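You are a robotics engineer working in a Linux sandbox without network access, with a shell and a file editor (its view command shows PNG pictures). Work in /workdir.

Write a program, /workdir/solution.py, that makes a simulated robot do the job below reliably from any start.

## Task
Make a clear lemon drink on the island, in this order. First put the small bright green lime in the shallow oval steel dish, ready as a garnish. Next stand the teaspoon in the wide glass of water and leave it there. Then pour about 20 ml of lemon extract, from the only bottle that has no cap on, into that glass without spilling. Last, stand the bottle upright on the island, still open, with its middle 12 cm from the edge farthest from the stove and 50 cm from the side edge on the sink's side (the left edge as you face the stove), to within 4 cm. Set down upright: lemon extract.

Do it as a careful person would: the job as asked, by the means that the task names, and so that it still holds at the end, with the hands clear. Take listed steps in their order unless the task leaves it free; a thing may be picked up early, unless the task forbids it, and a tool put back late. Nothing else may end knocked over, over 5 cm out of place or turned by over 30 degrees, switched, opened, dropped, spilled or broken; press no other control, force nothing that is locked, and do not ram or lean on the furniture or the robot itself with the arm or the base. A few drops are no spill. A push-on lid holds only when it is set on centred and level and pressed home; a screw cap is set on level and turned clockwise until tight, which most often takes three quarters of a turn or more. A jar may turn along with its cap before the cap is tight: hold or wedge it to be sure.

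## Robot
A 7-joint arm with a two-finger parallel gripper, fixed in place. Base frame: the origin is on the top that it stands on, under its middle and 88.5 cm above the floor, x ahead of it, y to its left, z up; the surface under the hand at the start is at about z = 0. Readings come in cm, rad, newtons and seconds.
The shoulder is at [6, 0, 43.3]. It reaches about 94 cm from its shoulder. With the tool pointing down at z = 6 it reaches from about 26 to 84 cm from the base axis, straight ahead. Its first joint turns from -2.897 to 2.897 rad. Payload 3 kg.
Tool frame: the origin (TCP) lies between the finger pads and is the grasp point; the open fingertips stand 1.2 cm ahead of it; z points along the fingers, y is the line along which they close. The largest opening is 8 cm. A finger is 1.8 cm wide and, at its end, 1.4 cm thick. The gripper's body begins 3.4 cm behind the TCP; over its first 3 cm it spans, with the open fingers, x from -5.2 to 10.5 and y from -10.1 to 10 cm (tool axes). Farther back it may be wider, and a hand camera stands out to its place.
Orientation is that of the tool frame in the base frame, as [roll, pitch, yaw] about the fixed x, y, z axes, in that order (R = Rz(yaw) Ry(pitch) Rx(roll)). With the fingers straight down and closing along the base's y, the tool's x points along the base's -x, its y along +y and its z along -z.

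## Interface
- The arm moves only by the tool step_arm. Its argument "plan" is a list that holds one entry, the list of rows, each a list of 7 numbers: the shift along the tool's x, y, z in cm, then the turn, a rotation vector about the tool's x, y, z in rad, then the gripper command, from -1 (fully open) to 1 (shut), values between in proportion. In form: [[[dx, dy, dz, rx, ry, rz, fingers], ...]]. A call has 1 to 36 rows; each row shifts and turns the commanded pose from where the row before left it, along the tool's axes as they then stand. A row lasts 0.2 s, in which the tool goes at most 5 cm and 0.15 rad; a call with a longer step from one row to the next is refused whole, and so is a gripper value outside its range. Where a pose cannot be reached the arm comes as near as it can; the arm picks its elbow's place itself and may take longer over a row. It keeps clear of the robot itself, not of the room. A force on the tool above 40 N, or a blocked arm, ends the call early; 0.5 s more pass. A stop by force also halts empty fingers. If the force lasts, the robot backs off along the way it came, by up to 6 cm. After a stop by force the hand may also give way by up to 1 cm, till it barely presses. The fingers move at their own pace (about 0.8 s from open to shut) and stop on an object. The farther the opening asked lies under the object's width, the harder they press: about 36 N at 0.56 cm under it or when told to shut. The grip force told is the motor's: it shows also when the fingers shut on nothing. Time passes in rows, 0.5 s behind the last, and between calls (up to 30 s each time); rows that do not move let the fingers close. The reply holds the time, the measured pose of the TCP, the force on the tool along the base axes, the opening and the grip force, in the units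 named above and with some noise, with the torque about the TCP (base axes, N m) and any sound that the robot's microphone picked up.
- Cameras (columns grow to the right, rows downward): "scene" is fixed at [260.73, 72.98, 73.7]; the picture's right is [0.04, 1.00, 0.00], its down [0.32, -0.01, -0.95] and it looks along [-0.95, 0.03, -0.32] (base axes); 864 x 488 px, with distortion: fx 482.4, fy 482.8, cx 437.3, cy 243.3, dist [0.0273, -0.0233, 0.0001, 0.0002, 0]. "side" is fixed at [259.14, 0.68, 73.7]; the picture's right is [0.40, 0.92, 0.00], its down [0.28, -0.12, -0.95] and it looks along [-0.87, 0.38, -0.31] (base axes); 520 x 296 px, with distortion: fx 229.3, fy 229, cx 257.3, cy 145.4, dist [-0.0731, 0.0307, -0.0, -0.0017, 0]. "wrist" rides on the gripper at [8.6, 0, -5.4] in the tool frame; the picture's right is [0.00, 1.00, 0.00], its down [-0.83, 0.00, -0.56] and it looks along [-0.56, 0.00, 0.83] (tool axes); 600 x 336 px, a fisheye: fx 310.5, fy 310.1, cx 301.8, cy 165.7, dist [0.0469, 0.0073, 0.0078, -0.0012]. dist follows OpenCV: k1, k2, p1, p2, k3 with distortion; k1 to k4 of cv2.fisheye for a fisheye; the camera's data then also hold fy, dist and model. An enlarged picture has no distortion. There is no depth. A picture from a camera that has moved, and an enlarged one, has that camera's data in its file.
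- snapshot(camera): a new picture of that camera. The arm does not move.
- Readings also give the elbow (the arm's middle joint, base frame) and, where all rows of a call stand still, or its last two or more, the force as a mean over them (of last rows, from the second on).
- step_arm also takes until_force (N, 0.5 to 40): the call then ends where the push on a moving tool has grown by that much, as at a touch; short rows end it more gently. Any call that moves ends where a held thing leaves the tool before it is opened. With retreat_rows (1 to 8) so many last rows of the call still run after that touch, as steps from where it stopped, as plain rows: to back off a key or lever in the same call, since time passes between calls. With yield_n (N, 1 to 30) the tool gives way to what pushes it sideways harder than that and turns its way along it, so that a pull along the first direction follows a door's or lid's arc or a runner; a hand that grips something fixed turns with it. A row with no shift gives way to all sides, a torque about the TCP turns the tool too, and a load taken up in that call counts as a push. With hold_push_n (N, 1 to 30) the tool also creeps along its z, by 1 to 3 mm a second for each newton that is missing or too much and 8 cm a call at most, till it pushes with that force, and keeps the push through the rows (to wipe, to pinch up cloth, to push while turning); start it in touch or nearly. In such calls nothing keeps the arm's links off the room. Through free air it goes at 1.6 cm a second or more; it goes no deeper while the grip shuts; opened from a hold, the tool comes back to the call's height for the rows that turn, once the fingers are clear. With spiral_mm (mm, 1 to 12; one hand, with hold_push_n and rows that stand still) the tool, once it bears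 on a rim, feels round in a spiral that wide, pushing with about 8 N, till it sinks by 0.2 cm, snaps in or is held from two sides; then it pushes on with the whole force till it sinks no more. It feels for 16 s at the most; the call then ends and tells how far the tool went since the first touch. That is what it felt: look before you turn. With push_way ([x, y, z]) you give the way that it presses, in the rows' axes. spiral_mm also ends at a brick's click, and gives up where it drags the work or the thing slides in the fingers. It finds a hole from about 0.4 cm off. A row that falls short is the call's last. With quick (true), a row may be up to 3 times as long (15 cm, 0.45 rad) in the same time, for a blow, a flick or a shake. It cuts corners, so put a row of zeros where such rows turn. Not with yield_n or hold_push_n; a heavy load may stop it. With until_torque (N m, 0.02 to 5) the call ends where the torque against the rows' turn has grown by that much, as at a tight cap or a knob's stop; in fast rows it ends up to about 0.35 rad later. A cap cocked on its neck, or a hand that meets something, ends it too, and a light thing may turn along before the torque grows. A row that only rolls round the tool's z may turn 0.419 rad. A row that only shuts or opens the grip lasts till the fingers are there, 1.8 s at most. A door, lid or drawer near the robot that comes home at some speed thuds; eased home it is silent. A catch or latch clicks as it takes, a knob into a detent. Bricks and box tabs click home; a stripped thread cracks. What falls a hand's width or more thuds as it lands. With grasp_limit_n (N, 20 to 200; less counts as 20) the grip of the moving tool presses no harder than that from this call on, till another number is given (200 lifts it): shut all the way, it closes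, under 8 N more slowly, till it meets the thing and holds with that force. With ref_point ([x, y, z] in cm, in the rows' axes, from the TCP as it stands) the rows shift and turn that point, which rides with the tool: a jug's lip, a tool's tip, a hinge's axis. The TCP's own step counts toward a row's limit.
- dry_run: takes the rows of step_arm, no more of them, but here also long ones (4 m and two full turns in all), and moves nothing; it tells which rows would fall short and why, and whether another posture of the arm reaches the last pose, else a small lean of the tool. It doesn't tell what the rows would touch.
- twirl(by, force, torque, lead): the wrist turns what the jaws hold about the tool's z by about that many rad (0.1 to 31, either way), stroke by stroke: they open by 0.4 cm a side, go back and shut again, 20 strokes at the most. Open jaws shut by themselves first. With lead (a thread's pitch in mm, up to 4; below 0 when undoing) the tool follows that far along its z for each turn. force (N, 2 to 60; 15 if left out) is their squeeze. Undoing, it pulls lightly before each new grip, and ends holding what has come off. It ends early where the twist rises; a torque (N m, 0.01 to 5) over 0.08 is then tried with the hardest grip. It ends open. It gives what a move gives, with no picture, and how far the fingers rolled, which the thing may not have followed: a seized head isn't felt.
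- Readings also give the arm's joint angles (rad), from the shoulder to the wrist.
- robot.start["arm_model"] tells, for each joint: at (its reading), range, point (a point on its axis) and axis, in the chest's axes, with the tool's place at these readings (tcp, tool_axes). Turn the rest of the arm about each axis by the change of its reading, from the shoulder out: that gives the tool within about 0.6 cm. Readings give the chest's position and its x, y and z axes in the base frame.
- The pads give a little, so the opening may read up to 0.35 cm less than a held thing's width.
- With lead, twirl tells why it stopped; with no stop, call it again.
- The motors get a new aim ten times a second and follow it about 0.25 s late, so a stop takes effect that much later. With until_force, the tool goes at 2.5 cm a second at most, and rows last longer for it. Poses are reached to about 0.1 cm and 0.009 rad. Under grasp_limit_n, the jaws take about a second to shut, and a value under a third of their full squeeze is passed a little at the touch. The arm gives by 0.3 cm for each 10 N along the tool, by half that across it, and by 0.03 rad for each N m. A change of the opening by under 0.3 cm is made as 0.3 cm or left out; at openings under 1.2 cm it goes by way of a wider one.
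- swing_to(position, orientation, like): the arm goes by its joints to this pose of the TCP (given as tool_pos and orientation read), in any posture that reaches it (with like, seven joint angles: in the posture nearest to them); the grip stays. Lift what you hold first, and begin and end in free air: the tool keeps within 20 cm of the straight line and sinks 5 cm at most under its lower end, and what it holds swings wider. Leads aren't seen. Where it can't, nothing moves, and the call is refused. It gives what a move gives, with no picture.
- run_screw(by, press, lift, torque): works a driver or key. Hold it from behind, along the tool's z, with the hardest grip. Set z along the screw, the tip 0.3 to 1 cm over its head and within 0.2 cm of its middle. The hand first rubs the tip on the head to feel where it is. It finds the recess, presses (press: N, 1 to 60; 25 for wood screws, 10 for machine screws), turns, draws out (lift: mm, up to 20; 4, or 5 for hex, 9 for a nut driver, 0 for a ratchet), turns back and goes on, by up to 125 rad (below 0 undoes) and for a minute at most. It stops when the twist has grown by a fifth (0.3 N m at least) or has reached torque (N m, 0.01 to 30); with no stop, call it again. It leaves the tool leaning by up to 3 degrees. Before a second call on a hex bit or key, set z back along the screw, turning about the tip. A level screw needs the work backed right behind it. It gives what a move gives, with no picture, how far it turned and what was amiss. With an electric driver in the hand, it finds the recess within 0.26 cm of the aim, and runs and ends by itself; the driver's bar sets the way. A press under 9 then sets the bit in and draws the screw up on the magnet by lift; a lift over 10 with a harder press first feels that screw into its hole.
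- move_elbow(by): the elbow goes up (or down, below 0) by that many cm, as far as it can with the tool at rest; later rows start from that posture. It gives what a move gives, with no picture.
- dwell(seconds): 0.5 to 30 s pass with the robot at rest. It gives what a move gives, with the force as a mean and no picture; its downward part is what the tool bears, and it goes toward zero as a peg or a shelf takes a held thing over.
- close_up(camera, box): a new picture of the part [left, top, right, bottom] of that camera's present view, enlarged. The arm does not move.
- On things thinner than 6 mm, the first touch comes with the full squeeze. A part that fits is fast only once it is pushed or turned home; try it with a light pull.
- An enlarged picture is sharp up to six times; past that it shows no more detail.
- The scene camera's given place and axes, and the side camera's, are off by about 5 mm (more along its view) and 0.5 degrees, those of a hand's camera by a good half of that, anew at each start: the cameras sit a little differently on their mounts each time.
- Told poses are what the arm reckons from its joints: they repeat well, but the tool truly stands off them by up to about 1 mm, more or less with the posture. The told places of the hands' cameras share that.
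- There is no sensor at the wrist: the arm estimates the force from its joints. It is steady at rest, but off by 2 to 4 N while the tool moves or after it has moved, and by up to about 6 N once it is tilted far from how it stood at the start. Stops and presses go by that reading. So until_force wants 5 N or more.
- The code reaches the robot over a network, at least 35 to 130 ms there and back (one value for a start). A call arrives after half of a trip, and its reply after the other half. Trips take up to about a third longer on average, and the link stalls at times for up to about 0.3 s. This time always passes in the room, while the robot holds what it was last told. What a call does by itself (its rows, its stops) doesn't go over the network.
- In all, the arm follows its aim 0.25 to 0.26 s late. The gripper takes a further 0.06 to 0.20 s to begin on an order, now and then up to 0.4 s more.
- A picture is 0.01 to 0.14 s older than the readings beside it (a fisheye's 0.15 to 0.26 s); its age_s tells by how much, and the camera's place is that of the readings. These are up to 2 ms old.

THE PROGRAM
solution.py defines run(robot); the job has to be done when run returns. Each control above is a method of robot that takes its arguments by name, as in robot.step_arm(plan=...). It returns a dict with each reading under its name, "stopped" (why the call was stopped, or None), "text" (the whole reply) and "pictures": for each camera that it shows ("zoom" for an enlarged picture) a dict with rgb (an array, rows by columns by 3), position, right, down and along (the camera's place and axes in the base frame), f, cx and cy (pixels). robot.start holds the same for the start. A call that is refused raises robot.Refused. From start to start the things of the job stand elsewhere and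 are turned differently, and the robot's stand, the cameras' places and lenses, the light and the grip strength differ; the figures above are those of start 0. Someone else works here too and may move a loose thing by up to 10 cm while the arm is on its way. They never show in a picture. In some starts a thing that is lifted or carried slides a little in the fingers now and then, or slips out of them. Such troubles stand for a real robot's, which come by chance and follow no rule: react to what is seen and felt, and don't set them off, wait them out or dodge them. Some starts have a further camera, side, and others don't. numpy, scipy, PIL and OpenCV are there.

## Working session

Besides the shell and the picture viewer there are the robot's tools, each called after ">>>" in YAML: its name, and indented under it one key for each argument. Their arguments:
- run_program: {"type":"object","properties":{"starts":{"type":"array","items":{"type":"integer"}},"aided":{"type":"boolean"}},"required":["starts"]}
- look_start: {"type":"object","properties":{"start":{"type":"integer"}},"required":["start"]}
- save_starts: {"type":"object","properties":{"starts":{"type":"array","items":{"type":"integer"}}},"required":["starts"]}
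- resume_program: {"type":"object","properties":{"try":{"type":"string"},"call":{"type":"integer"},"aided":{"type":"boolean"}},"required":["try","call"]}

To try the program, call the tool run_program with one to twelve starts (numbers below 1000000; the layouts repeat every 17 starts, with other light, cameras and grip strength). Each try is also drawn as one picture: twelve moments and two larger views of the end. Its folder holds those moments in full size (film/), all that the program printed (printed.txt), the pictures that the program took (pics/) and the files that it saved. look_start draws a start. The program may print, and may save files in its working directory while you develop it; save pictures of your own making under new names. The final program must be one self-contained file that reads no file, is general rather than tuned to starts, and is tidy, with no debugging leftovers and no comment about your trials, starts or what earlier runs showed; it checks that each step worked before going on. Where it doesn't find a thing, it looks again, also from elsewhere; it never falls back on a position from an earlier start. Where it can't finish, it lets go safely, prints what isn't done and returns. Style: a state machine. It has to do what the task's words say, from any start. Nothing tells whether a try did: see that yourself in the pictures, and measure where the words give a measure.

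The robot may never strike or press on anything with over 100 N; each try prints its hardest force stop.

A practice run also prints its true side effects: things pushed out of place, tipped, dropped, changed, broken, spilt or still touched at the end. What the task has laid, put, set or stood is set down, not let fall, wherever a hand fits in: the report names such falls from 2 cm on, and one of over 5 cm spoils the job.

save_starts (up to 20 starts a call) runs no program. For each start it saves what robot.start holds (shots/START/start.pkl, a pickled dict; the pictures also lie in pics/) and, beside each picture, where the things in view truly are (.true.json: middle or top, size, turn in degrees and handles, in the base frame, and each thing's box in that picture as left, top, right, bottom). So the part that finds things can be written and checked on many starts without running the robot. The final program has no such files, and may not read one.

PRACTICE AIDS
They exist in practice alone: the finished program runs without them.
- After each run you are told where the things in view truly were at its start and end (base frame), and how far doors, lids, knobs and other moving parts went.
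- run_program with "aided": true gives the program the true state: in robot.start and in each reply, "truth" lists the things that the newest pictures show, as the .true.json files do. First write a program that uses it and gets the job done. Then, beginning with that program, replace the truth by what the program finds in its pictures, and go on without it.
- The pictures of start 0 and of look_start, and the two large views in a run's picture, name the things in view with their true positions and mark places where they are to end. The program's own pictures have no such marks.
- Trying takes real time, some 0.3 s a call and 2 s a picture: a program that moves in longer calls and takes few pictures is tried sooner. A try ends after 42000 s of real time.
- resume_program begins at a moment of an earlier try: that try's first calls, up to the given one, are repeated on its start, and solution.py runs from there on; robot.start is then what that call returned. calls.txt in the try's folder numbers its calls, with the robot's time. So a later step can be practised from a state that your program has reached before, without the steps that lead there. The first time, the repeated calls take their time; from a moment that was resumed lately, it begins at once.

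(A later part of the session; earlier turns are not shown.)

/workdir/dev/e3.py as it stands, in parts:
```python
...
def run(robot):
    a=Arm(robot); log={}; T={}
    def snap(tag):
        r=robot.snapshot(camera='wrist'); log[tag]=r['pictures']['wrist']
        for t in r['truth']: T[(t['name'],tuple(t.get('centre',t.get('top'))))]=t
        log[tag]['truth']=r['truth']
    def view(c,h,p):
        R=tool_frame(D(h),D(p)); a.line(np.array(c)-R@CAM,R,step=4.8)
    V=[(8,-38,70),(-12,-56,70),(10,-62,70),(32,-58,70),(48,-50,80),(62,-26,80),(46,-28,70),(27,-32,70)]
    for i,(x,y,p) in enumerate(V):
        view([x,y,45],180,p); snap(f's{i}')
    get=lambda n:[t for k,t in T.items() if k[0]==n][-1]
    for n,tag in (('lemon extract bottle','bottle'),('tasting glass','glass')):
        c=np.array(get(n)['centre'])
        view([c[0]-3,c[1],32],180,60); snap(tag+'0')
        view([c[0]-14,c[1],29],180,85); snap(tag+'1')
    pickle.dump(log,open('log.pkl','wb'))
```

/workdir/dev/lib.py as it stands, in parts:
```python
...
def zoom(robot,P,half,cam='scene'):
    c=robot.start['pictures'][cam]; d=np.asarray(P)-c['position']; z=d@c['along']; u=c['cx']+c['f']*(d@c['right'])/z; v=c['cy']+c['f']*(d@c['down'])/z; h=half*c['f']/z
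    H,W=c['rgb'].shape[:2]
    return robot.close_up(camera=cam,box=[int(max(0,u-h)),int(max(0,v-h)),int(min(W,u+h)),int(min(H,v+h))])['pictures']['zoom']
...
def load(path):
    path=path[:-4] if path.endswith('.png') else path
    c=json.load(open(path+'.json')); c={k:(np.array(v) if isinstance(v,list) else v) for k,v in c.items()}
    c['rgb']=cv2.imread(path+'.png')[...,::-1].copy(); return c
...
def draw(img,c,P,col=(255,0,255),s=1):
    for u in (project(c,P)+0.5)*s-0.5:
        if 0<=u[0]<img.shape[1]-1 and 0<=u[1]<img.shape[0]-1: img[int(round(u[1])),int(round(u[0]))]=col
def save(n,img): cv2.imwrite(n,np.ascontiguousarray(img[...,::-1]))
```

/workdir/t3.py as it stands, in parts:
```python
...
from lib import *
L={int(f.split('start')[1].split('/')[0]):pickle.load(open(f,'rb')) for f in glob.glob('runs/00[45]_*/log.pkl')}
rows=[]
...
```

View /workdir/v/m.png

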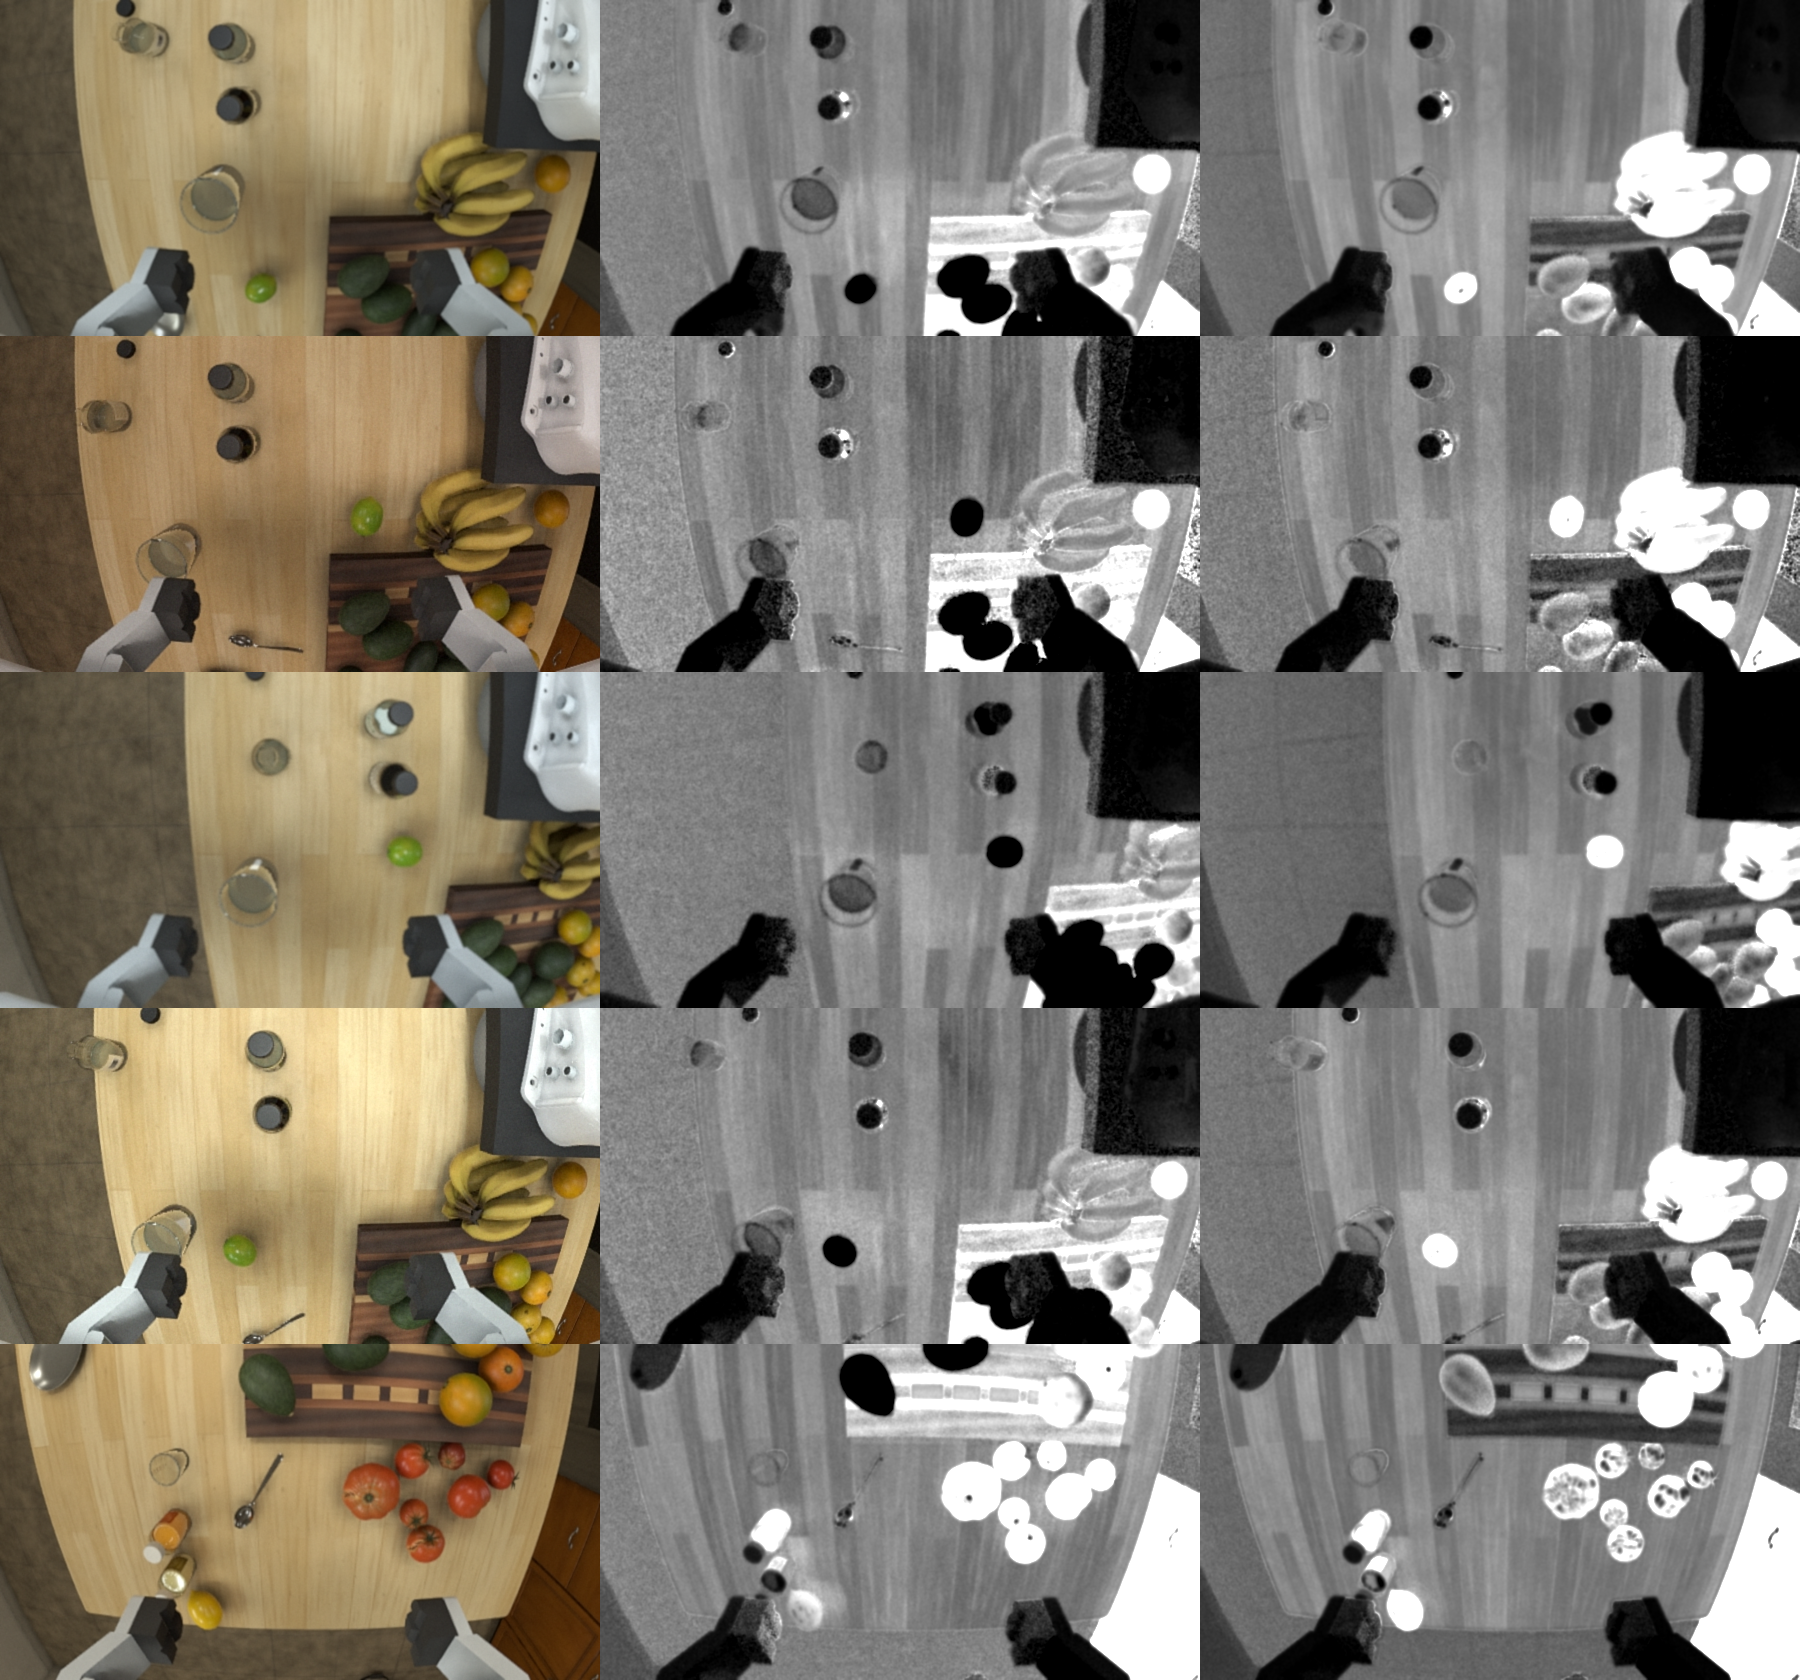

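```bash
cd /workdir
cat > dev/see.py <<'E'
# ---------------------------------------------------------------- seeing

def project(cam, points):
    """Pixels of base-frame points in a fisheye or an enlarged (pinhole) picture."""
    d = np.asarray(points, float) - cam["position"]
    x, y, z = d @ cam["right"], d @ cam["down"], d @ cam["along"]
    if cam.get("model") == "fisheye":
        r = np.hypot(x, y) + 1e-9
        t = np.arctan2(r, z)
        k, t2 = cam["dist"], np.minimum(t * t, 2.0)
        scale = t * (1 + t2 * (k[0] + t2 * (k[1] + t2 * (k[2] + t2 * k[3])))) / r
    else:
        scale = 1 / np.maximum(z, 1e-3)
    return np.stack([cam["cx"] + cam["f"] * x * scale,
                     cam["cy"] + cam.get("fy", cam["f"]) * y * scale], -1)


def pixel_rays(cam):
    """Base-frame direction of every pixel of a fisheye picture."""
    height, width = cam["rgb"].shape[:2]
    x, y = np.meshgrid((np.arange(width) - cam["cx"]) / cam["f"],
                       (np.arange(height) - cam["cy"]) / cam["fy"])
    r = np.hypot(x, y) + 1e-9
    t = np.linspace(0, 1.4, 200)
    k = cam["dist"]
    t = np.interp(r, t * (1 + k[0] * t**2 + k[1] * t**4 + k[2] * t**6 + k[3] * t**8), t)
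    side = np.sin(t) / r
    return (np.stack([x * side, y * side, np.cos(t)], -1)
            @ np.array([cam["right"], cam["down"], cam["along"]]))


def lookup(image, pixels):
    """Bilinear samples of an image; zero outside it."""
    flat = np.asarray(pixels, np.float32).reshape(-1, 2)
    padded = np.pad(flat, ((0, -len(flat) % 1024), (0, 0))).reshape(-1, 1024, 2)
    values = cv2.remap(image, padded, None, cv2.INTER_LINEAR)
    return values.reshape(-1)[:len(flat)].reshape(np.shape(pixels)[:-1])


def blur(image, sigma):
    return cv2.GaussianBlur(np.asarray(image, np.float32), (0, 0), sigma)


def ramp(values, low, high):
    return np.clip((values - low) / (high - low), 0, 1).astype(np.float32)


class Grid:
    """A regular raster over a rectangle of the base frame; rows run along y."""

    def __init__(self, low, high, cell):
        self.low, self.cell = np.array(low, float), cell
        self.x, self.y = np.meshgrid(np.arange(low[0], high[0], cell),
                                     np.arange(low[1], high[1], cell))

    @classmethod
    def around(cls, centre, half, cell):
        return cls(np.array(centre[:2]) - half, np.array(centre[:2]) + half, cell)

    def at(self, z):
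        return np.stack([self.x, self.y, np.full_like(self.x, z)], -1)

    def distance(self, xy):
        return np.hypot(self.x - xy[0], self.y - xy[1])

    def kernel_axes(self, half):
        n = int(half / self.cell) + 1
        return np.meshgrid(np.arange(-n, n + 1) * self.cell, np.arange(-n, n + 1) * self.cell)

    def peak(self, score):
        i = np.unravel_index(np.argmax(score), score.shape)
        return np.array([self.x[i], self.y[i]]), float(score[i])


class Island:
    """The corner between the edge farthest from the stove and the edge on the sink's side."""

    def __init__(self, corner, turn):
        self.corner = np.array(corner, float)
        self.axes = np.array([[math.cos(turn), math.sin(turn)], [-math.sin(turn), math.cos(turn)]])

    def place(self, from_side, from_far):
        return self.corner + np.array([from_side, from_far]) @ self.axes

    def inset(self, points):
        """How far points lie inside the two edges."""
        return ((np.asarray(points)[..., :2] - self.corner) @ self.axes.T).min(-1)


class View:
    """A wrist picture, with maps of what in it differs from the bare wooden top."""

    def __init__(self, cam, hidden):
        self.cam = cam
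        logs = np.log(blur(cam["rgb"], 0.7) + 4)
        self.light = logs[..., 1].copy()
        self.red = logs[..., 0] - logs[..., 1]
        self.yellow = logs[..., 1] - logs[..., 2]
        self.clear = np.ones(self.light.shape, np.float32)
        for points in hidden:
            outline = cv2.convexHull(np.round(project(cam, points)).astype(np.int32))
            cv2.fillConvexPoly(self.clear, outline, 0)
        self.clear = cv2.erode(self.clear, np.ones((9, 9), np.uint8), borderValue=0)

    def compare_with_wood(self, island):
        rays = pixel_rays(self.cam)
        origin = self.cam["position"]
        reach = origin[2] / np.maximum(-rays[..., 2], 1e-3)
        inset = island.inset(origin + rays * reach[..., None])
        self.on_top = (self.clear * (inset > 0.7) * (reach < 90)).astype(np.float32)
        wood = (self.on_top > 0) & (self.red > 0) & (self.yellow > 0.12) & (self.yellow < 0.6)
        if wood.sum() < 500:
            wood = self.clear > 0
        wood &= self.light >= np.percentile(self.light[wood], 45)
        self.redder = self.red - np.median(self.red[wood])
        self.yellower = self.yellow - np.median(self.yellow[wood])
        self.tint = np.hypot((blur(self.redder, 0.8) - 0.25 * blur(self.yellower, 0.8)) / 0.05,
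                             blur(self.yellower, 0.8) / 0.15)
        wood = (self.on_top > 0) & (self.tint < 0.8)
        wood &= self.light > np.percentile(self.light[self.clear > 0], 90) - 0.75
        spread = 2.0 * self.cam["f"] / origin[2]
        for slack in (0.03, 0.06, 0.09, None):
            level = sum(weight * blur(self.light * wood, spread * k) for k, weight in ((1, 1), (3, 0.02)))
            level /= sum(weight * blur(wood, spread * k) for k, weight in ((1, 1), (3, 0.02))) + 1e-6
            if slack:
                wood = (self.on_top > 0) & (self.tint < 0.8) & (self.light > level - slack) & (level > 1)
        self.darker = np.where(level > 1, level - self.light, 1).astype(np.float32)
        self.stuff = np.maximum(ramp(np.abs(self.darker), 0.1, 0.3), ramp(self.tint, 0.8, 1.6))
        self.green = ramp(-self.redder, 0.14, 0.24) * ramp(self.yellower, 0.15, 0.35)
        self.grey = ramp(-self.yellower, 0.07, 0.17) * ramp(-self.redder, -0.02, 0.03)
        return self

    def read(self, name, points):
        return lookup(getattr(self, name), project(self.cam, points))


def blend(views, name, points, mask="on_top", unseen=0.0):
    """Mean of a map over the views that show the points."""
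    total = weight = 0
    for view in views:
        pixels = project(view.cam, points)
        seen = lookup(getattr(view, mask), pixels)
        total = total + seen * lookup(getattr(view, name), pixels)
        weight = weight + seen
    return ((total + 0.02 * unseen) / (weight + 0.02)).astype(np.float32)


def carve(views, points):
    """The least that any view shows at the points: high only inside real things."""
    least = np.ones(np.shape(points)[:-1], np.float32)
    count = 0
    for view in views:
        pixels = project(view.cam, points)
        seen = lookup(view.on_top, pixels) > 0.99
        least = np.where(seen, np.minimum(least, lookup(view.stuff, pixels)), least)
        count = count + seen
    return least * (count >= min(2, len(views)))


def correlate(image, kernel):
    return cv2.filter2D(np.asarray(image, np.float32), -1, np.asarray(kernel, np.float32),
                        borderType=cv2.BORDER_CONSTANT)


def contrast_kernel(inside, outside):
    return inside / inside.sum() - outside / outside.sum()


def match_turned(grid, image, kernel_at, half, angles, allowed=True):
    """Best place, turn and score of a template that is drawn along its own x axis."""
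    x, y = grid.kernel_axes(half)
    best = (None, 0.0, -np.inf)
    for angle in angles:
        c, s = math.cos(angle), math.sin(angle)
        xy, score = grid.peak(correlate(image, kernel_at(c * x + s * y, c * y - s * x)) * allowed)
        if score > best[2]:
            best = (xy, float(angle), score)
    return best


def find_island(views):
    """Fits the two edges where bright wood gives way to the floor."""
    def edge(points, inward):
        total = weight = 0
        for view in views:
            inner, outer = points + 0.35 * inward, points - 0.35 * inward
            beyond = points - 2.0 * inward
            seen = view.read("clear", inner) * view.read("clear", beyond) > 0.99
            drop = np.minimum(view.read("light", inner) - view.read("light", outer),
                              view.read("light", inner) - view.read("light", beyond))
            wooden = view.read("yellow", inner) > 0.12
            total = total + (np.clip(drop, 0, 0.8) * seen * wooden).sum(-1)
            weight = weight + seen.sum(-1)
        return total / (weight + 10)

    def line(offsets, along, run, inward):
        return offsets[:, None, None] * inward + along[None, :, None] * run

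    best = (0, None)
    for turn in np.radians(np.arange(-4, 4.1, 0.5)):
        run, inward = rotation([0, 0, turn]).T[:2]
        offsets = np.arange(-100, -30, 0.2)
        scores = edge(line(offsets, np.arange(-5, 60, 1.0), run, inward), inward)
        if scores.max() > best[0]:
            best = (scores.max(), (turn, offsets[scores.argmax()]))
    if best[0] < 0.25:
        return None
    turn, far = best[1]
    run, inward = rotation([0, 0, turn]).T[:2]
    offsets = np.arange(-45, 0, 0.2)
    scores = edge(line(offsets, far + np.arange(2, 28, 0.5), inward, run), run)
    if scores.max() < 0.25:
        return None
    return Island((offsets[scores.argmax()] * run + far * inward)[:2], turn)


Sighting = namedtuple("Sighting", "xy angle score")


def lime_kernel(x, y):
    r = np.hypot(x / 2.8, y / 2.35)
    return contrast_kernel(ramp(r, 1.05, 0.9), 1.0 * ((r > 1.05) & (r < 1.5)))


def find_lime(views, grid):
    green = blend(views, "green", grid.at(LIME_HEIGHT / 2), "clear")
    return Sighting(*match_turned(grid, green, lime_kernel, 4.5, np.radians(range(0, 180, 15))))


def dish_kernel(x, y):
    r = np.hypot(x / DISH_AXES[0], y / DISH_AXES[1])
    return contrast_kernel(1.0 * ((r < 1) & (r > 0.55)), 1.0 * ((r > 1.02) & (r < 1.3)))


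def find_dish(views, grid):
    points = grid.at(DISH_HEIGHT - 0.3)
    steel = (blend(views, "grey", points, "clear") + blend(views, "stuff", points)) / 2
    return Sighting(*match_turned(grid, steel, dish_kernel, 9, np.radians(range(0, 180, 10))))


def spoon_kernel(x, y):
    bowl = (np.hypot((x - 4.8) / 2.25, y / 1.4) - 1) * 1.5
    handle = np.hypot(x - np.clip(x, -6.6, 3), y) - 0.35
    gap = np.minimum(bowl, handle)
    parts = [(ramp(bowl, 0.1, -0.1), (gap > 0.35) & (gap < 1.5) & (x > 2)),
             (ramp(handle, 0.1, -0.1) * (x < 2), (gap > 0.35) & (gap < 1.5) & (x <= 2))]
    return sum(contrast_kernel(inside, 1.0 * outside) for inside, outside in parts) / 2


def find_spoon(views, grid):
    """The angle points from the handle to the bowl."""
    stuff = blend(views, "stuff", grid.at(0.7))
    _, angle, _ = match_turned(grid, stuff, spoon_kernel, 9, np.radians(range(0, 360, 5)))
    return Sighting(*match_turned(grid, stuff, spoon_kernel, 9, angle + np.radians(range(-4, 5))))


def ring_evidence(view, grid, z, radius):
    """How well edges in the view follow a level circle round each cell, and how much of it shows."""
    points = grid.at(z)
    seen = cv2.erode(view.read("clear", points), np.ones((5, 5), np.uint8)) > 0.99
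    energy = strength = 0
    for name, gain in (("light", 1.0), ("yellow", 1.5)):
        dy, dx = np.gradient(blur(view.read(name, points), 0.7) * gain, grid.cell)
        energy = energy + (dx + 1j * dy) ** 2
        strength = strength + dx * dx + dy * dy
    energy = energy * seen / (strength + 0.3 ** 2)
    x, y = grid.kernel_axes(radius + 0.6)
    ring = np.exp(-0.5 * ((np.hypot(x, y) - radius) / 0.18) ** 2)
    ring /= ring.sum()
    double = 2 * np.arctan2(y, x)
    fit = correlate(energy.real, ring * np.cos(double)) + correlate(energy.imag, ring * np.sin(double))
    return fit, correlate(seen, ring)


def find_glass(views, grid):
    fits, shown = zip(*(ring_evidence(view, grid, GLASS_HEIGHT - 0.1, GLASS_RADIUS - 0.12) for view in views))
    score = sum(fits) / np.maximum(sum(shown), 0.7 if len(views) == 1 else 1.5)
    xy, score = grid.peak(score)
    return Sighting(xy, 0.0, score)


def find_bottle(views, grid):
    """The bottle that shows no cap: its top is as see-through as bare wood."""
    x, y = grid.kernel_axes(4.0)
    r = np.hypot(x, y)
    body = np.mean([carve(views, grid.at(z)) for z in (1.5, 3.0, 4.5)], 0)
    score = correlate(body, contrast_kernel(ramp(r, 2.45, 2.25), 1.0 * ((r > 2.7) & (r < 3.9))))
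    cap = ramp(blend(views, "tint", grid.at(BOTTLE_HEIGHT), "clear"), 1.0, 2.0)
    cap = cv2.dilate(correlate(cap, (r < 0.9) / (r < 0.9).sum()), np.uint8(r < 1.6))
    hue = ramp(blend(views, "tint", grid.at(3.0), "clear"), 1.6, 2.6)
    hue = correlate(hue, (r < 2.2) / (r < 2.2).sum())
    xy, score = grid.peak(score * (1 - cap) * (1 - hue))
    return Sighting(xy, 0.0, score)
E
cat > dev/consts.py <<'E'
from collections import namedtuple
rotation=rotv
LIME_HEIGHT=4.6; DISH_AXES=(6.7,4.55); DISH_HEIGHT=1.8; GLASS_HEIGHT=9.2; GLASS_RADIUS=3.88; BOTTLE_HEIGHT=10.7
def box_corners(lo,hi): return np.array([[x,y,z] for x in (lo[0],hi[0]) for y in (lo[1],hi[1]) for z in (lo[2],hi[2])])
def mkview(c,w=8.0):
    # tool pose from camera
    al,dn,rt=c['along'],c['down'],c['right']
    x=-0.56*al-0.83*dn; z=0.83*al-0.56*dn; R=np.column_stack([x,rt,z]); p=c['position']-R@[8.6,0,-5.4]
    hid=[]
    for s in (-1,1):
        for lo,hi in (((-1.2,w/2-0.2,-1.2),(1.1,w/2+1.6,1.4)),((-1.3,w/2+0.2,-3.4),(1.2,w/2+2.8,-0.8))):
            hid.append(p+(box_corners(lo,hi)*[1,s,1])@R.T)
    return View(c,hid)
E
cat dev/base.py dev/kin.py dev/cam.py dev/consts.py dev/see.py > dev/lib.py
cat > t4.py <<'E'
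import sys,glob; sys.path.insert(0,'dev')
from lib import *
L={int(f.split('start')[1].split('/')[0]):pickle.load(open(f,'rb')) for f in glob.glob('runs/00[45]_*/log.pkl')}
N={'lime':find_lime,'steel spoon rest':find_dish,'teaspoon':find_spoon,'tasting glass':find_glass,'lemon extract bottle':find_bottle}
ims=[]
for s in sorted(L):
    T={t['name']:t for c in L[s].values() for t in c['truth']}
    t0=time.time(); V=[mkview(L[s][f's{i}']) for i in range(8)]
    isl=find_island(V[:4]); y0=T['vanilla extract bottle']['centre'][1]+18.7
    for v in V: v.compare_with_wood(isl)
    g=Grid(isl.corner,isl.corner+[112,62],0.2); o=f"{s:2d} isl {isl.corner-[0,y0]} {np.degrees(isl.axes[0,1]):.1f}"
    for n,f in N.items():
        r=f(V,g); e=r.xy-T[n]['centre'][:2]; da=(np.degrees(r.angle)-T[n]['yaw']+180)%360-180
        if n!='teaspoon': da=(da+90)%180-90
        o+=f" | {e[0]:.1f},{e[1]:.1f} {da if r.angle else 0:.0f} s{r.score:.2f}"
    print(o,round(time.time()-t0,1))
    H=np.zeros(g.x.shape)
    for z in np.arange(0.5,14,0.5): H[blur(carve(V,g.at(z)),1.5)>0.55]=z
    if s in (5,12,13,3): ims.append(np.hstack([np.repeat((blend(V,'stuff',g.at(0.7))*255).astype(np.uint8)[...,None],3,2),cv2.applyColorMap((H*18).astype(np.uint8),cv2.COLORMAP_TURBO)[...,::-1]])[::-1][:300,:1100])
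save('v/m.png',np.vstack(ims))
E
python3 t4.py
```

```text
 0 isl [-12.4 -48.3] 0.0 | 0.0,-0.2 5 s0.87 | -0.3,0.0 0 s0.74 | -0.5,0.1 1 s0.82 | -0.4,-0.1 0 s0.36 | -0.5,0.0 0 s0.45 6.7
 1 isl [-12.6 -48.5] 0.0 | -0.2,-0.1 -2 s0.82 | 0.1,0.1 -6 s0.73 | -0.1,0.3 1 s0.74 | 5.4,41.5 0 s0.39 | -0.6,0.2 0 s0.39 6.4
 2 isl [-12.2 -48.7] 0.0 | -0.2,-0.3 1 s0.88 | -0.2,-0.2 2 s0.73 | -0.1,-0.3 -1 s0.72 | -0.2,-0.1 0 s0.38 | 0.0,0.1 0 s0.59 6.9
 3 isl [-12.4 -48.3] 0.0 | -0.1,-0.1 -1 s0.90 | -0.3,0.0 -3 s0.75 | -0.4,0.2 2 s0.86 | 6.5,54.0 0 s0.39 | -0.4,-0.3 0 s0.48 6.6
 4 isl [-12.6 -48.3] 0.0 | -0.1,0.2 1 s0.88 | -0.1,0.3 -2 s0.74 | -0.4,0.1 0 s0.76 | -1.4,51.2 0 s0.40 | -0.3,0.3 0 s0.64 6.7
 5 isl [-12.2 -48.9] 0.0 | 0.0,-0.2 0 s0.82 | 0.0,-0.2 -2 s0.74 | -0.3,-0.1 -1 s0.68 | -0.3,-0.6 0 s0.38 | -0.2,-0.1 0 s0.62 6.7
 7 isl [-12.4 -48.1] 0.0 | -0.4,-0.1 10 s0.86 | -0.4,0.2 9 s0.68 | -0.4,0.2 0 s0.69 | 1.9,53.1 0 s0.34 | 0.4,-0.8 0 s0.62 6.9
 8 isl [-12.6 -48.3] 0.0 | -0.1,0.4 -16 s0.86 | -0.4,0.2 0 s0.73 | -0.5,0.2 -1 s0.79 | -0.7,0.1 0 s0.37 | -0.9,0.4 0 s0.53 6.8
10 isl [-12.6 -48.1] 0.0 | -0.3,-0.1 0 s0.88 | -0.4,0.1 4 s0.72 | -0.5,0.2 1 s0.70 | -0.9,42.5 0 s0.36 | -0.2,-0.8 0 s0.72 6.7
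12 isl [-12.48 -47.79] -0.5 | -0.3,-0.2 5 s0.88 | -0.5,0.5 1 s0.71 | -0.7,0.5 0 s0.69 | -21.4,40.7 0 s0.35 | -0.2,0.3 0 s0.53 6.5
13 isl [-12.13 -49.21] 0.5 | 0.1,-0.4 -6 s0.87 | 0.2,-0.4 2 s0.69 | -0.1,-0.2 1 s0.88 | 0.1,-0.3 0 s0.37 | 23.2,5.0 0 s0.31 6.8
14 isl [-12.6 -48.7] 0.0 | -0.5,-0.5 1 s0.88 | -0.3,-0.1 1 s0.76 | -0.6,-0.2 1 s0.81 | -9.7,47.2 0 s0.37 | -0.2,-0.3 0 s0.38 6.9
15 isl [-12.4 -48.7] 0.0 | -0.5,-0.4 0 s0.86 | -0.3,-0.3 3 s0.75 | -0.4,-0.2 0 s0.77 | -8.9,42.4 0 s0.41 | -0.1,-0.1 0 s0.59 7.0
```

View /workdir/v/m.png

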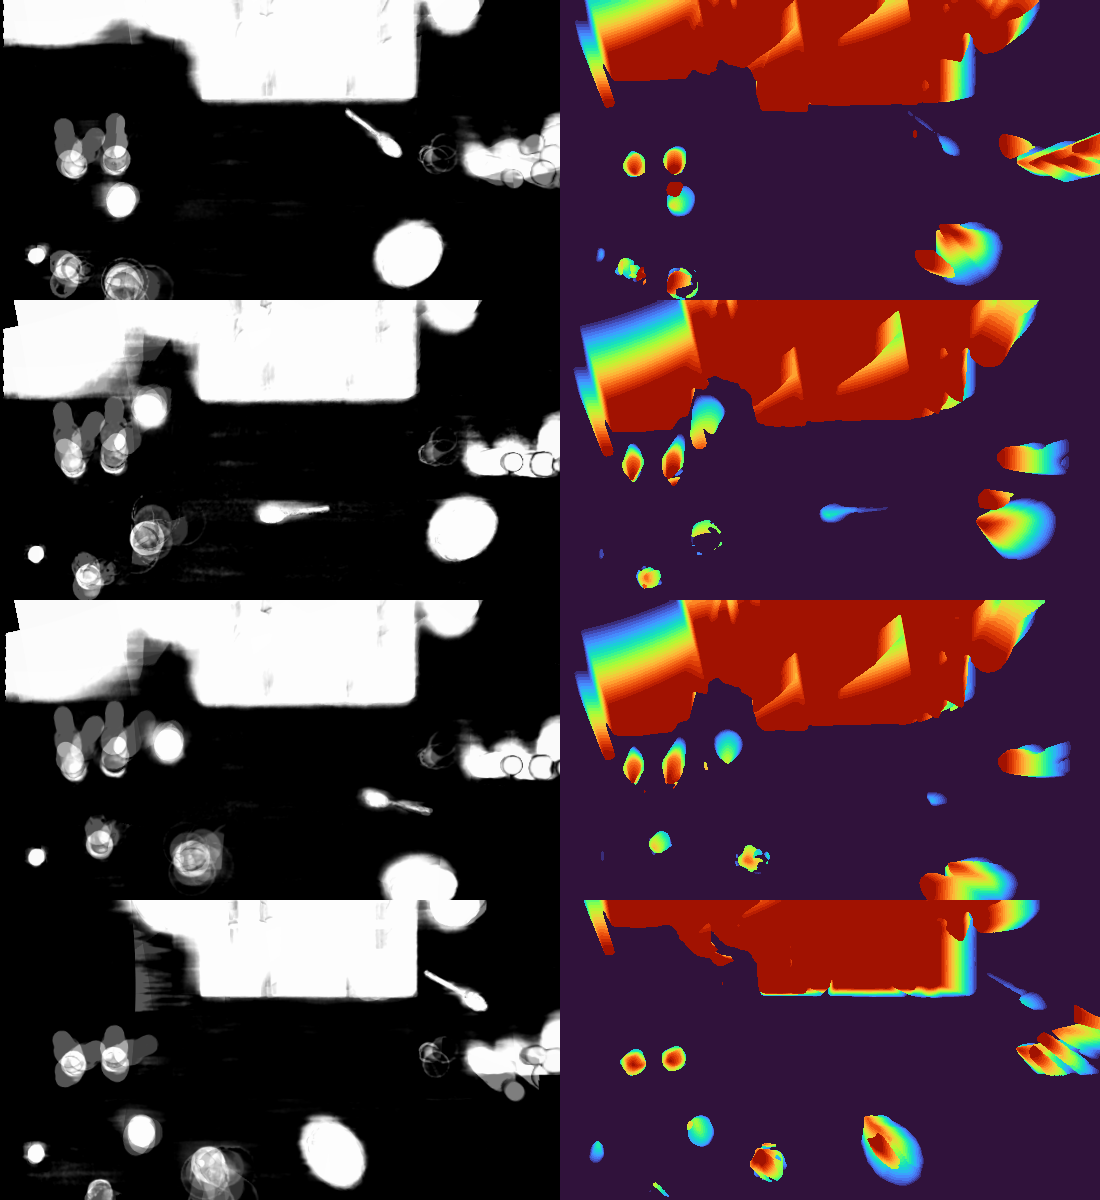

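```bash
cd /workdir; python3 - <<'E'
s=open('dev/see.py').read()
s=s.replace('''        self.darker = np.where(level > 1, level - self.light, 1).astype(np.float32)
        self.stuff = np.maximum(ramp(np.abs(self.darker), 0.1, 0.3), ramp(self.tint, 0.8, 1.6))
''','''        level = np.where(level > 1, level, self.wood_light)
        unlike_wood = ramp(np.abs(level - self.light), 0.1, 0.3)
        unlike_floor = ramp(self.light - level, -0.75, -0.55)
        unlike = np.minimum(np.where(inset > -0.8, unlike_wood, 1), np.where(inset < 0.8, unlike_floor, 1))
        self.stuff = np.maximum(unlike, ramp(self.tint, 0.8, 1.6) * (inset > 0) + ramp(self.tint, 1.4, 2.2) * (inset <= 0))
        self.shade = self.light - self.wood_light
''')
s=s.replace('''        self.redder = self.red - np.median''','''        self.wood_light = np.median(self.light[wood])
        self.redder = self.red - np.median''')
s=s.replace('''        self.on_top = (self.clear * (inset > 0.7) * (reach < 90)).astype(np.float32)
        wood = (self.on_top > 0) &''','''        on_top = (self.clear > 0) & (inset > 0.7) & (reach < 90)
        wood = on_top &''').replace('(self.on_top > 0)','on_top')
s=s.replace('def blend(views, name, points, mask="on_top", unseen=0.0):','def blend(views, name, points):').replace('getattr(view, mask)','view.clear').replace('((total + 0.02 * unseen) / (weight + 0.02))','(total / (weight + 0.02))').replace(', "clear")',')').replace('view.on_top','view.clear')
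s=s.replace('''    xy, score = grid.peak(score)
    return Sighting(xy, 0.0, score)


def find_bottle''','''    x, y = grid.kernel_axes(GLASS_RADIUS)
    disc = np.hypot(x, y) < GLASS_RADIUS - 0.4
    hue = correlate(ramp(blend(views, "tint", grid.at(GLASS_HEIGHT)), 1.5, 2.5), disc / disc.sum())
    xy, score = grid.peak(score * (1 - hue))
    return Sighting(xy, 0.0, score)


def find_bottle''')
s+='''

def height_map(views, grid):
    """Tops of whatever stands on the island: the highest level at which the views agree."""
    heights = np.zeros(grid.x.shape, np.float32)
    for z in np.arange(0.75, TALLEST, 0.5):
        points = grid.at(z)
        solid = blur(carve(views, points), 0.7) > 0.5
        if z > 3.5:
            seen, colours = [], []
            for view in views:
                pixels = project(view.cam, points)
                seen.append(lookup(view.clear, pixels) > 0.99)
                colours.append([lookup(getattr(view, name), pixels) * gain
                                for name, gain in (("shade", 0.6), ("redder", 2.0), ("yellower", 1.0))])
            seen, colours = np.array(seen)[:, None], np.array(colours)
            count = np.maximum(seen.sum(0), 1)
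            mean = (colours * seen).sum(0) / count
            spread = np.sqrt((((colours - mean) ** 2 * seen).sum(0) / np.maximum(count - 1, 1)).sum(0))
            solid &= blur(spread, 1.0) < DISAGREE
        heights[solid] = z + 0.25
    return heights
'''
open('dev/see.py','w').write(s)
s=open('t4.py').read()
s=s.replace('''    H=np.zeros(g.x.shape)
    for z in np.arange(0.5,14,0.5): H[blur(carve(V,g.at(z)),1.5)>0.55]=z
''','''    if s not in (5,12,13,3): continue
    H=cv2.resize(height_map(V,Grid(isl.corner,isl.corner+[112,62],0.5)),g.x.shape[::-1],interpolation=0)
''').replace("blend(V,'stuff',g.at(0.7))*255","np.clip(blend(V,'shade',g.at(4))/3+0.9,0,1)*255")
open('t4.py','w').write(s)
E
echo "TALLEST=12.5; DISAGREE=0.22" >> dev/consts.py
cat dev/base.py dev/kin.py dev/cam.py dev/consts.py dev/see.py > dev/lib.py; python3 t4.py
```

```text
 0 isl [-12.4 -48.3] 0.0 | 0.0,-0.2 5 s0.87 | -0.3,0.0 0 s0.74 | -0.5,0.1 1 s0.82 | -0.4,-0.1 0 s0.36 | -0.5,0.0 0 s0.45 6.4
 1 isl [-12.6 -48.5] 0.0 | -0.2,-0.1 -2 s0.82 | 0.1,0.1 -6 s0.73 | -0.1,0.3 1 s0.74 | -0.2,0.1 0 s0.33 | -0.6,0.2 0 s0.39 6.3
 2 isl [-12.2 -48.7] 0.0 | -0.2,-0.3 1 s0.88 | -0.2,-0.2 2 s0.73 | -0.1,-0.3 -1 s0.72 | -0.2,-0.1 0 s0.38 | 0.0,0.1 0 s0.59 6.3
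 3 isl [-12.4 -48.3] 0.0 | -0.1,-0.1 -1 s0.90 | -0.3,0.0 -3 s0.75 | -0.4,0.2 2 s0.86 | -0.3,0.2 0 s0.39 | -0.4,-0.3 0 s0.48 6.5
 4 isl [-12.6 -48.3] 0.0 | -0.1,0.2 1 s0.88 | -0.1,0.3 -2 s0.74 | -0.4,0.1 0 s0.76 | -0.4,0.4 0 s0.33 | -0.3,0.3 0 s0.64 6.9
 5 isl [-12.2 -48.9] 0.0 | 0.0,-0.2 0 s0.82 | 0.0,-0.2 -2 s0.74 | -0.3,-0.1 -1 s0.68 | -0.3,-0.6 0 s0.38 | -0.2,-0.1 0 s0.62 6.1
 7 isl [-12.4 -48.1] 0.0 | -0.4,-0.1 10 s0.86 | -0.4,0.2 9 s0.68 | -0.4,0.2 0 s0.69 | -0.5,0.5 0 s0.30 | 0.4,-0.8 0 s0.62 6.1
 8 isl [-12.6 -48.3] 0.0 | -0.1,0.4 -16 s0.86 | -0.4,0.2 0 s0.73 | -0.5,0.2 -1 s0.79 | -0.7,0.1 0 s0.37 | -0.9,0.4 0 s0.53 6.2
10 isl [-12.6 -48.1] 0.0 | -0.3,-0.1 0 s0.88 | -0.4,0.1 4 s0.72 | -0.5,0.2 1 s0.70 | -0.3,0.1 0 s0.34 | -0.2,-0.8 0 s0.72 6.5
12 isl [-12.48 -47.79] -0.5 | -0.3,-0.2 5 s0.88 | -0.5,0.5 1 s0.70 | -0.7,0.5 0 s0.69 | -0.4,0.3 0 s0.26 | -0.2,0.3 0 s0.53 6.7
13 isl [-12.13 -49.21] 0.5 | 0.1,-0.4 -6 s0.87 | 0.2,-0.4 2 s0.69 | -0.1,-0.2 1 s0.88 | 0.1,-0.3 0 s0.37 | 0.6,-2.0 0 s0.34 6.3
14 isl [-12.6 -48.7] 0.0 | -0.5,-0.5 1 s0.88 | -0.3,-0.1 1 s0.76 | -0.6,-0.2 1 s0.81 | -0.7,-0.4 0 s0.35 | -0.2,-0.1 0 s0.33 6.6
15 isl [-12.4 -48.7] 0.0 | -0.5,-0.4 0 s0.86 | -0.3,-0.3 3 s0.75 | -0.4,-0.2 0 s0.77 | -0.3,-0.2 0 s0.35 | -0.1,-0.1 0 s0.59 6.4
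```

View /workdir/v/m.png

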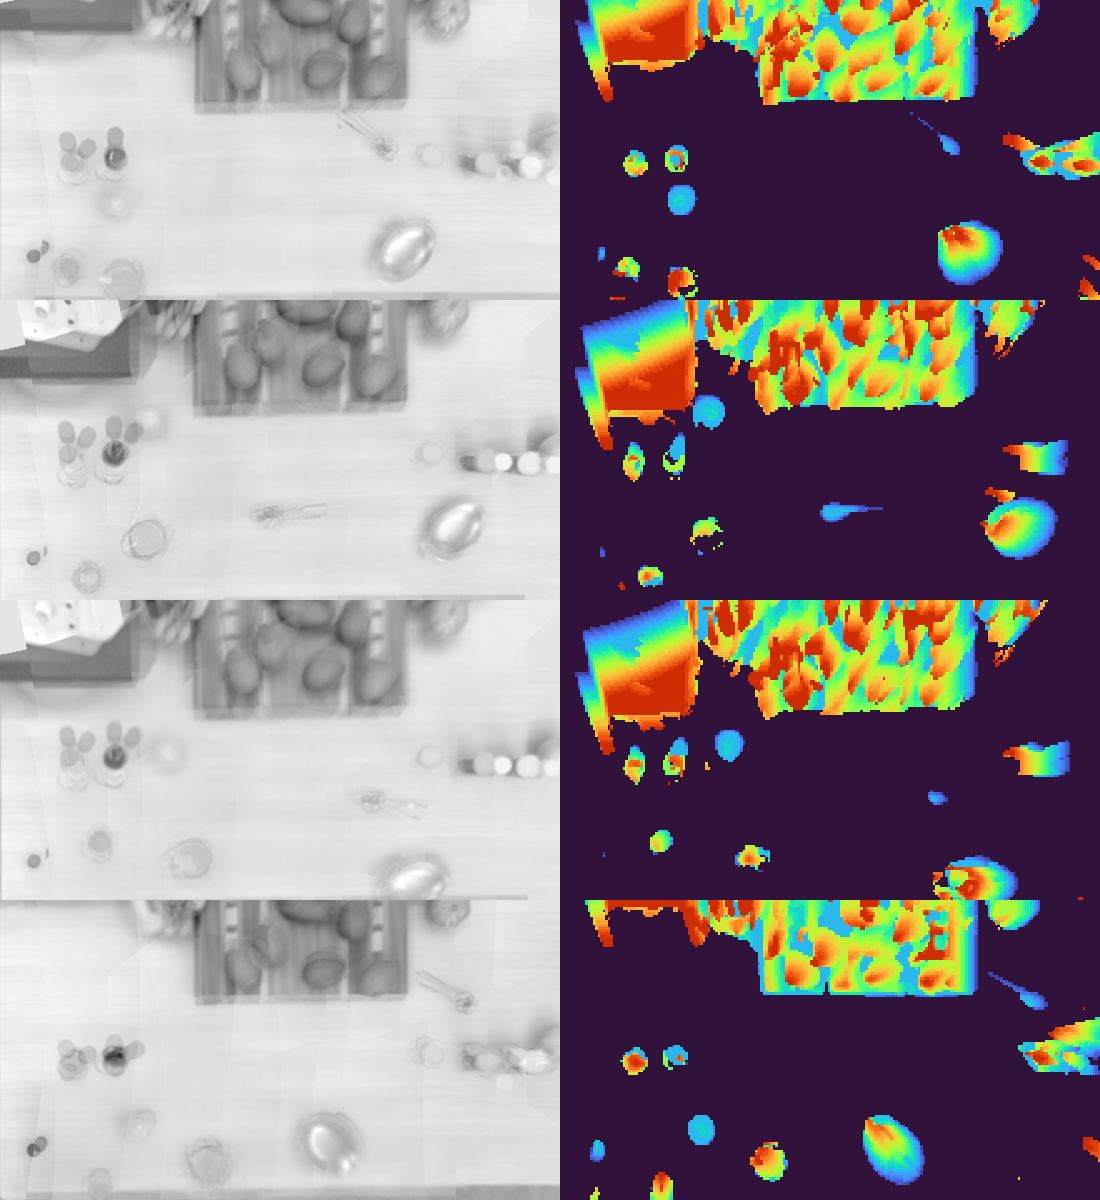

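```bash
cd /workdir; cat > dev/level.py <<'E'
def circle(centre, radius, z, angles):
    radius, z = np.asarray(radius)[..., None], np.asarray(z)[..., None]
    return np.stack(np.broadcast_arrays(centre[0] + radius * np.cos(angles),
                                        centre[1] + radius * np.sin(angles), z), -1)


def water_radius(z):
    return 3.0 + 0.07 * z


def read_glass(view, xy):
    """Fits the rim, then the water's edge below it. Gives the rim's middle and the water's height."""
    angles = np.radians(np.arange(0, 360, 2.0))
    mark = blur(view.light + 2 * view.red + view.yellow, 1.0)
    centre = np.array([xy[0], xy[1], GLASS_HEIGHT - 0.11])

    def rim_score(middle, arc):
        radii = GLASS_RADIUS - 0.115 + np.array([-0.2, -0.08, 0, 0.08, 0.2])
        band = lookup(mark, project(view.cam, circle(middle, radii, middle[2], arc)))
        return np.clip(np.minimum(band[0], band[4]) - band[1:4].mean(0), -0.1, 0.3).mean()

    def shown(middle, radius, z):
        return angles[view.read("clear", circle(middle, [radius - 0.4, radius + 0.4], z, angles)).min(0) > 0.99]

    arc = shown(centre, GLASS_RADIUS, centre[2])
    if len(arc) < 25:
        return None
    shifts = np.arange(-0.8, 0.81, 0.1)
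    centre = max((centre + [dx, dy, 0] for dx in shifts for dy in shifts), key=lambda c: rim_score(c, arc))
    arc = shown(centre, GLASS_RADIUS, centre[2])
    fit = minimize(lambda c: -rim_score(c, arc), centre, method="Nelder-Mead",
                   options={"initial_simplex": centre + 0.12 * np.eye(4, 3, -1), "xatol": 0.003, "fatol": 1e-4})
    centre = fit.x
    heights = np.arange(3.5, 8.3, 0.01)
    arc = shown(centre, water_radius(6.3), 6.3)
    drop = centre[2] - (GLASS_HEIGHT - 0.11)
    inner, outer = (lookup(mark, project(view.cam, circle(centre, water_radius(heights) + side, heights + drop, arc)))
                    for side in (-0.05, 0.05))
    edge = np.clip(outer - inner, -0.2, 0.5).mean(1)
    top = edge > 0.8 * edge.max()
    top &= np.abs(heights - heights[edge.argmax()]) < 0.2
    return centre, float(np.average(heights[top], weights=edge[top] - 0.8 * edge.max())), -fit.fun, edge.max(), len(arc)
E
cat dev/base.py dev/kin.py dev/cam.py dev/consts.py dev/see.py dev/level.py > dev/lib.py
sed -i '1i from scipy.optimize import minimize' dev/lib.py
cat > t5.py <<'E'
import sys,glob; sys.path.insert(0,'dev')
from lib import *
ims=[]
for n in (68,72,77,81,86,90,95,99):
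    c=load(f'runs/003_start8/pics/{n:03d}_wrist'); v=mkview(c,4.6); cv2.circle(v.clear,(322,225),95,0,-1)
    t=time.time(); r=read_glass(v,(26.9,-53.9)); print(n,r[0],*[round(float(x),3) for x in r[1:]],round(time.time()-t,2))
    im=c['rgb'].copy(); a=np.radians(np.arange(0,360,2.))
    for rr,z in((3.88,r[0][2]),(3.65,r[0][2]),(water_radius(r[1]),r[1]+r[0][2]-9.09)): draw(im,c,circle(r[0],rr,z,a))
    ims.append(cv2.resize(im[:260,280:],None,fx=2,fy=2))
save('v/m.png',np.hstack([ims[0],ims[6]]))
E
python3 t5.py
```

```text
68 [ 27.14 -54.15   9.15] 6.017 0.3 0.436 112.0 0.07
72 [ 27.16 -54.12   9.12] 6.035 0.298 0.446 91.0 0.06
77 [ 27.13 -54.12   9.1 ] 6.03 0.284 0.455 87.0 0.08
81 [ 27.13 -54.15   9.08] 6.034 0.271 0.47 82.0 0.06
86 [ 27.06 -54.13   9.06] 6.019 0.277 0.479 79.0 0.06
90 [ 27.07 -54.12   9.02] 6.1 0.266 0.448 76.0 0.06
95 [ 27.01 -54.08   9.09] 6.376 0.258 0.416 73.0 0.05
99 [ 27.   -54.11   9.  ] 6.659 0.242 0.43 70.0 0.07
```

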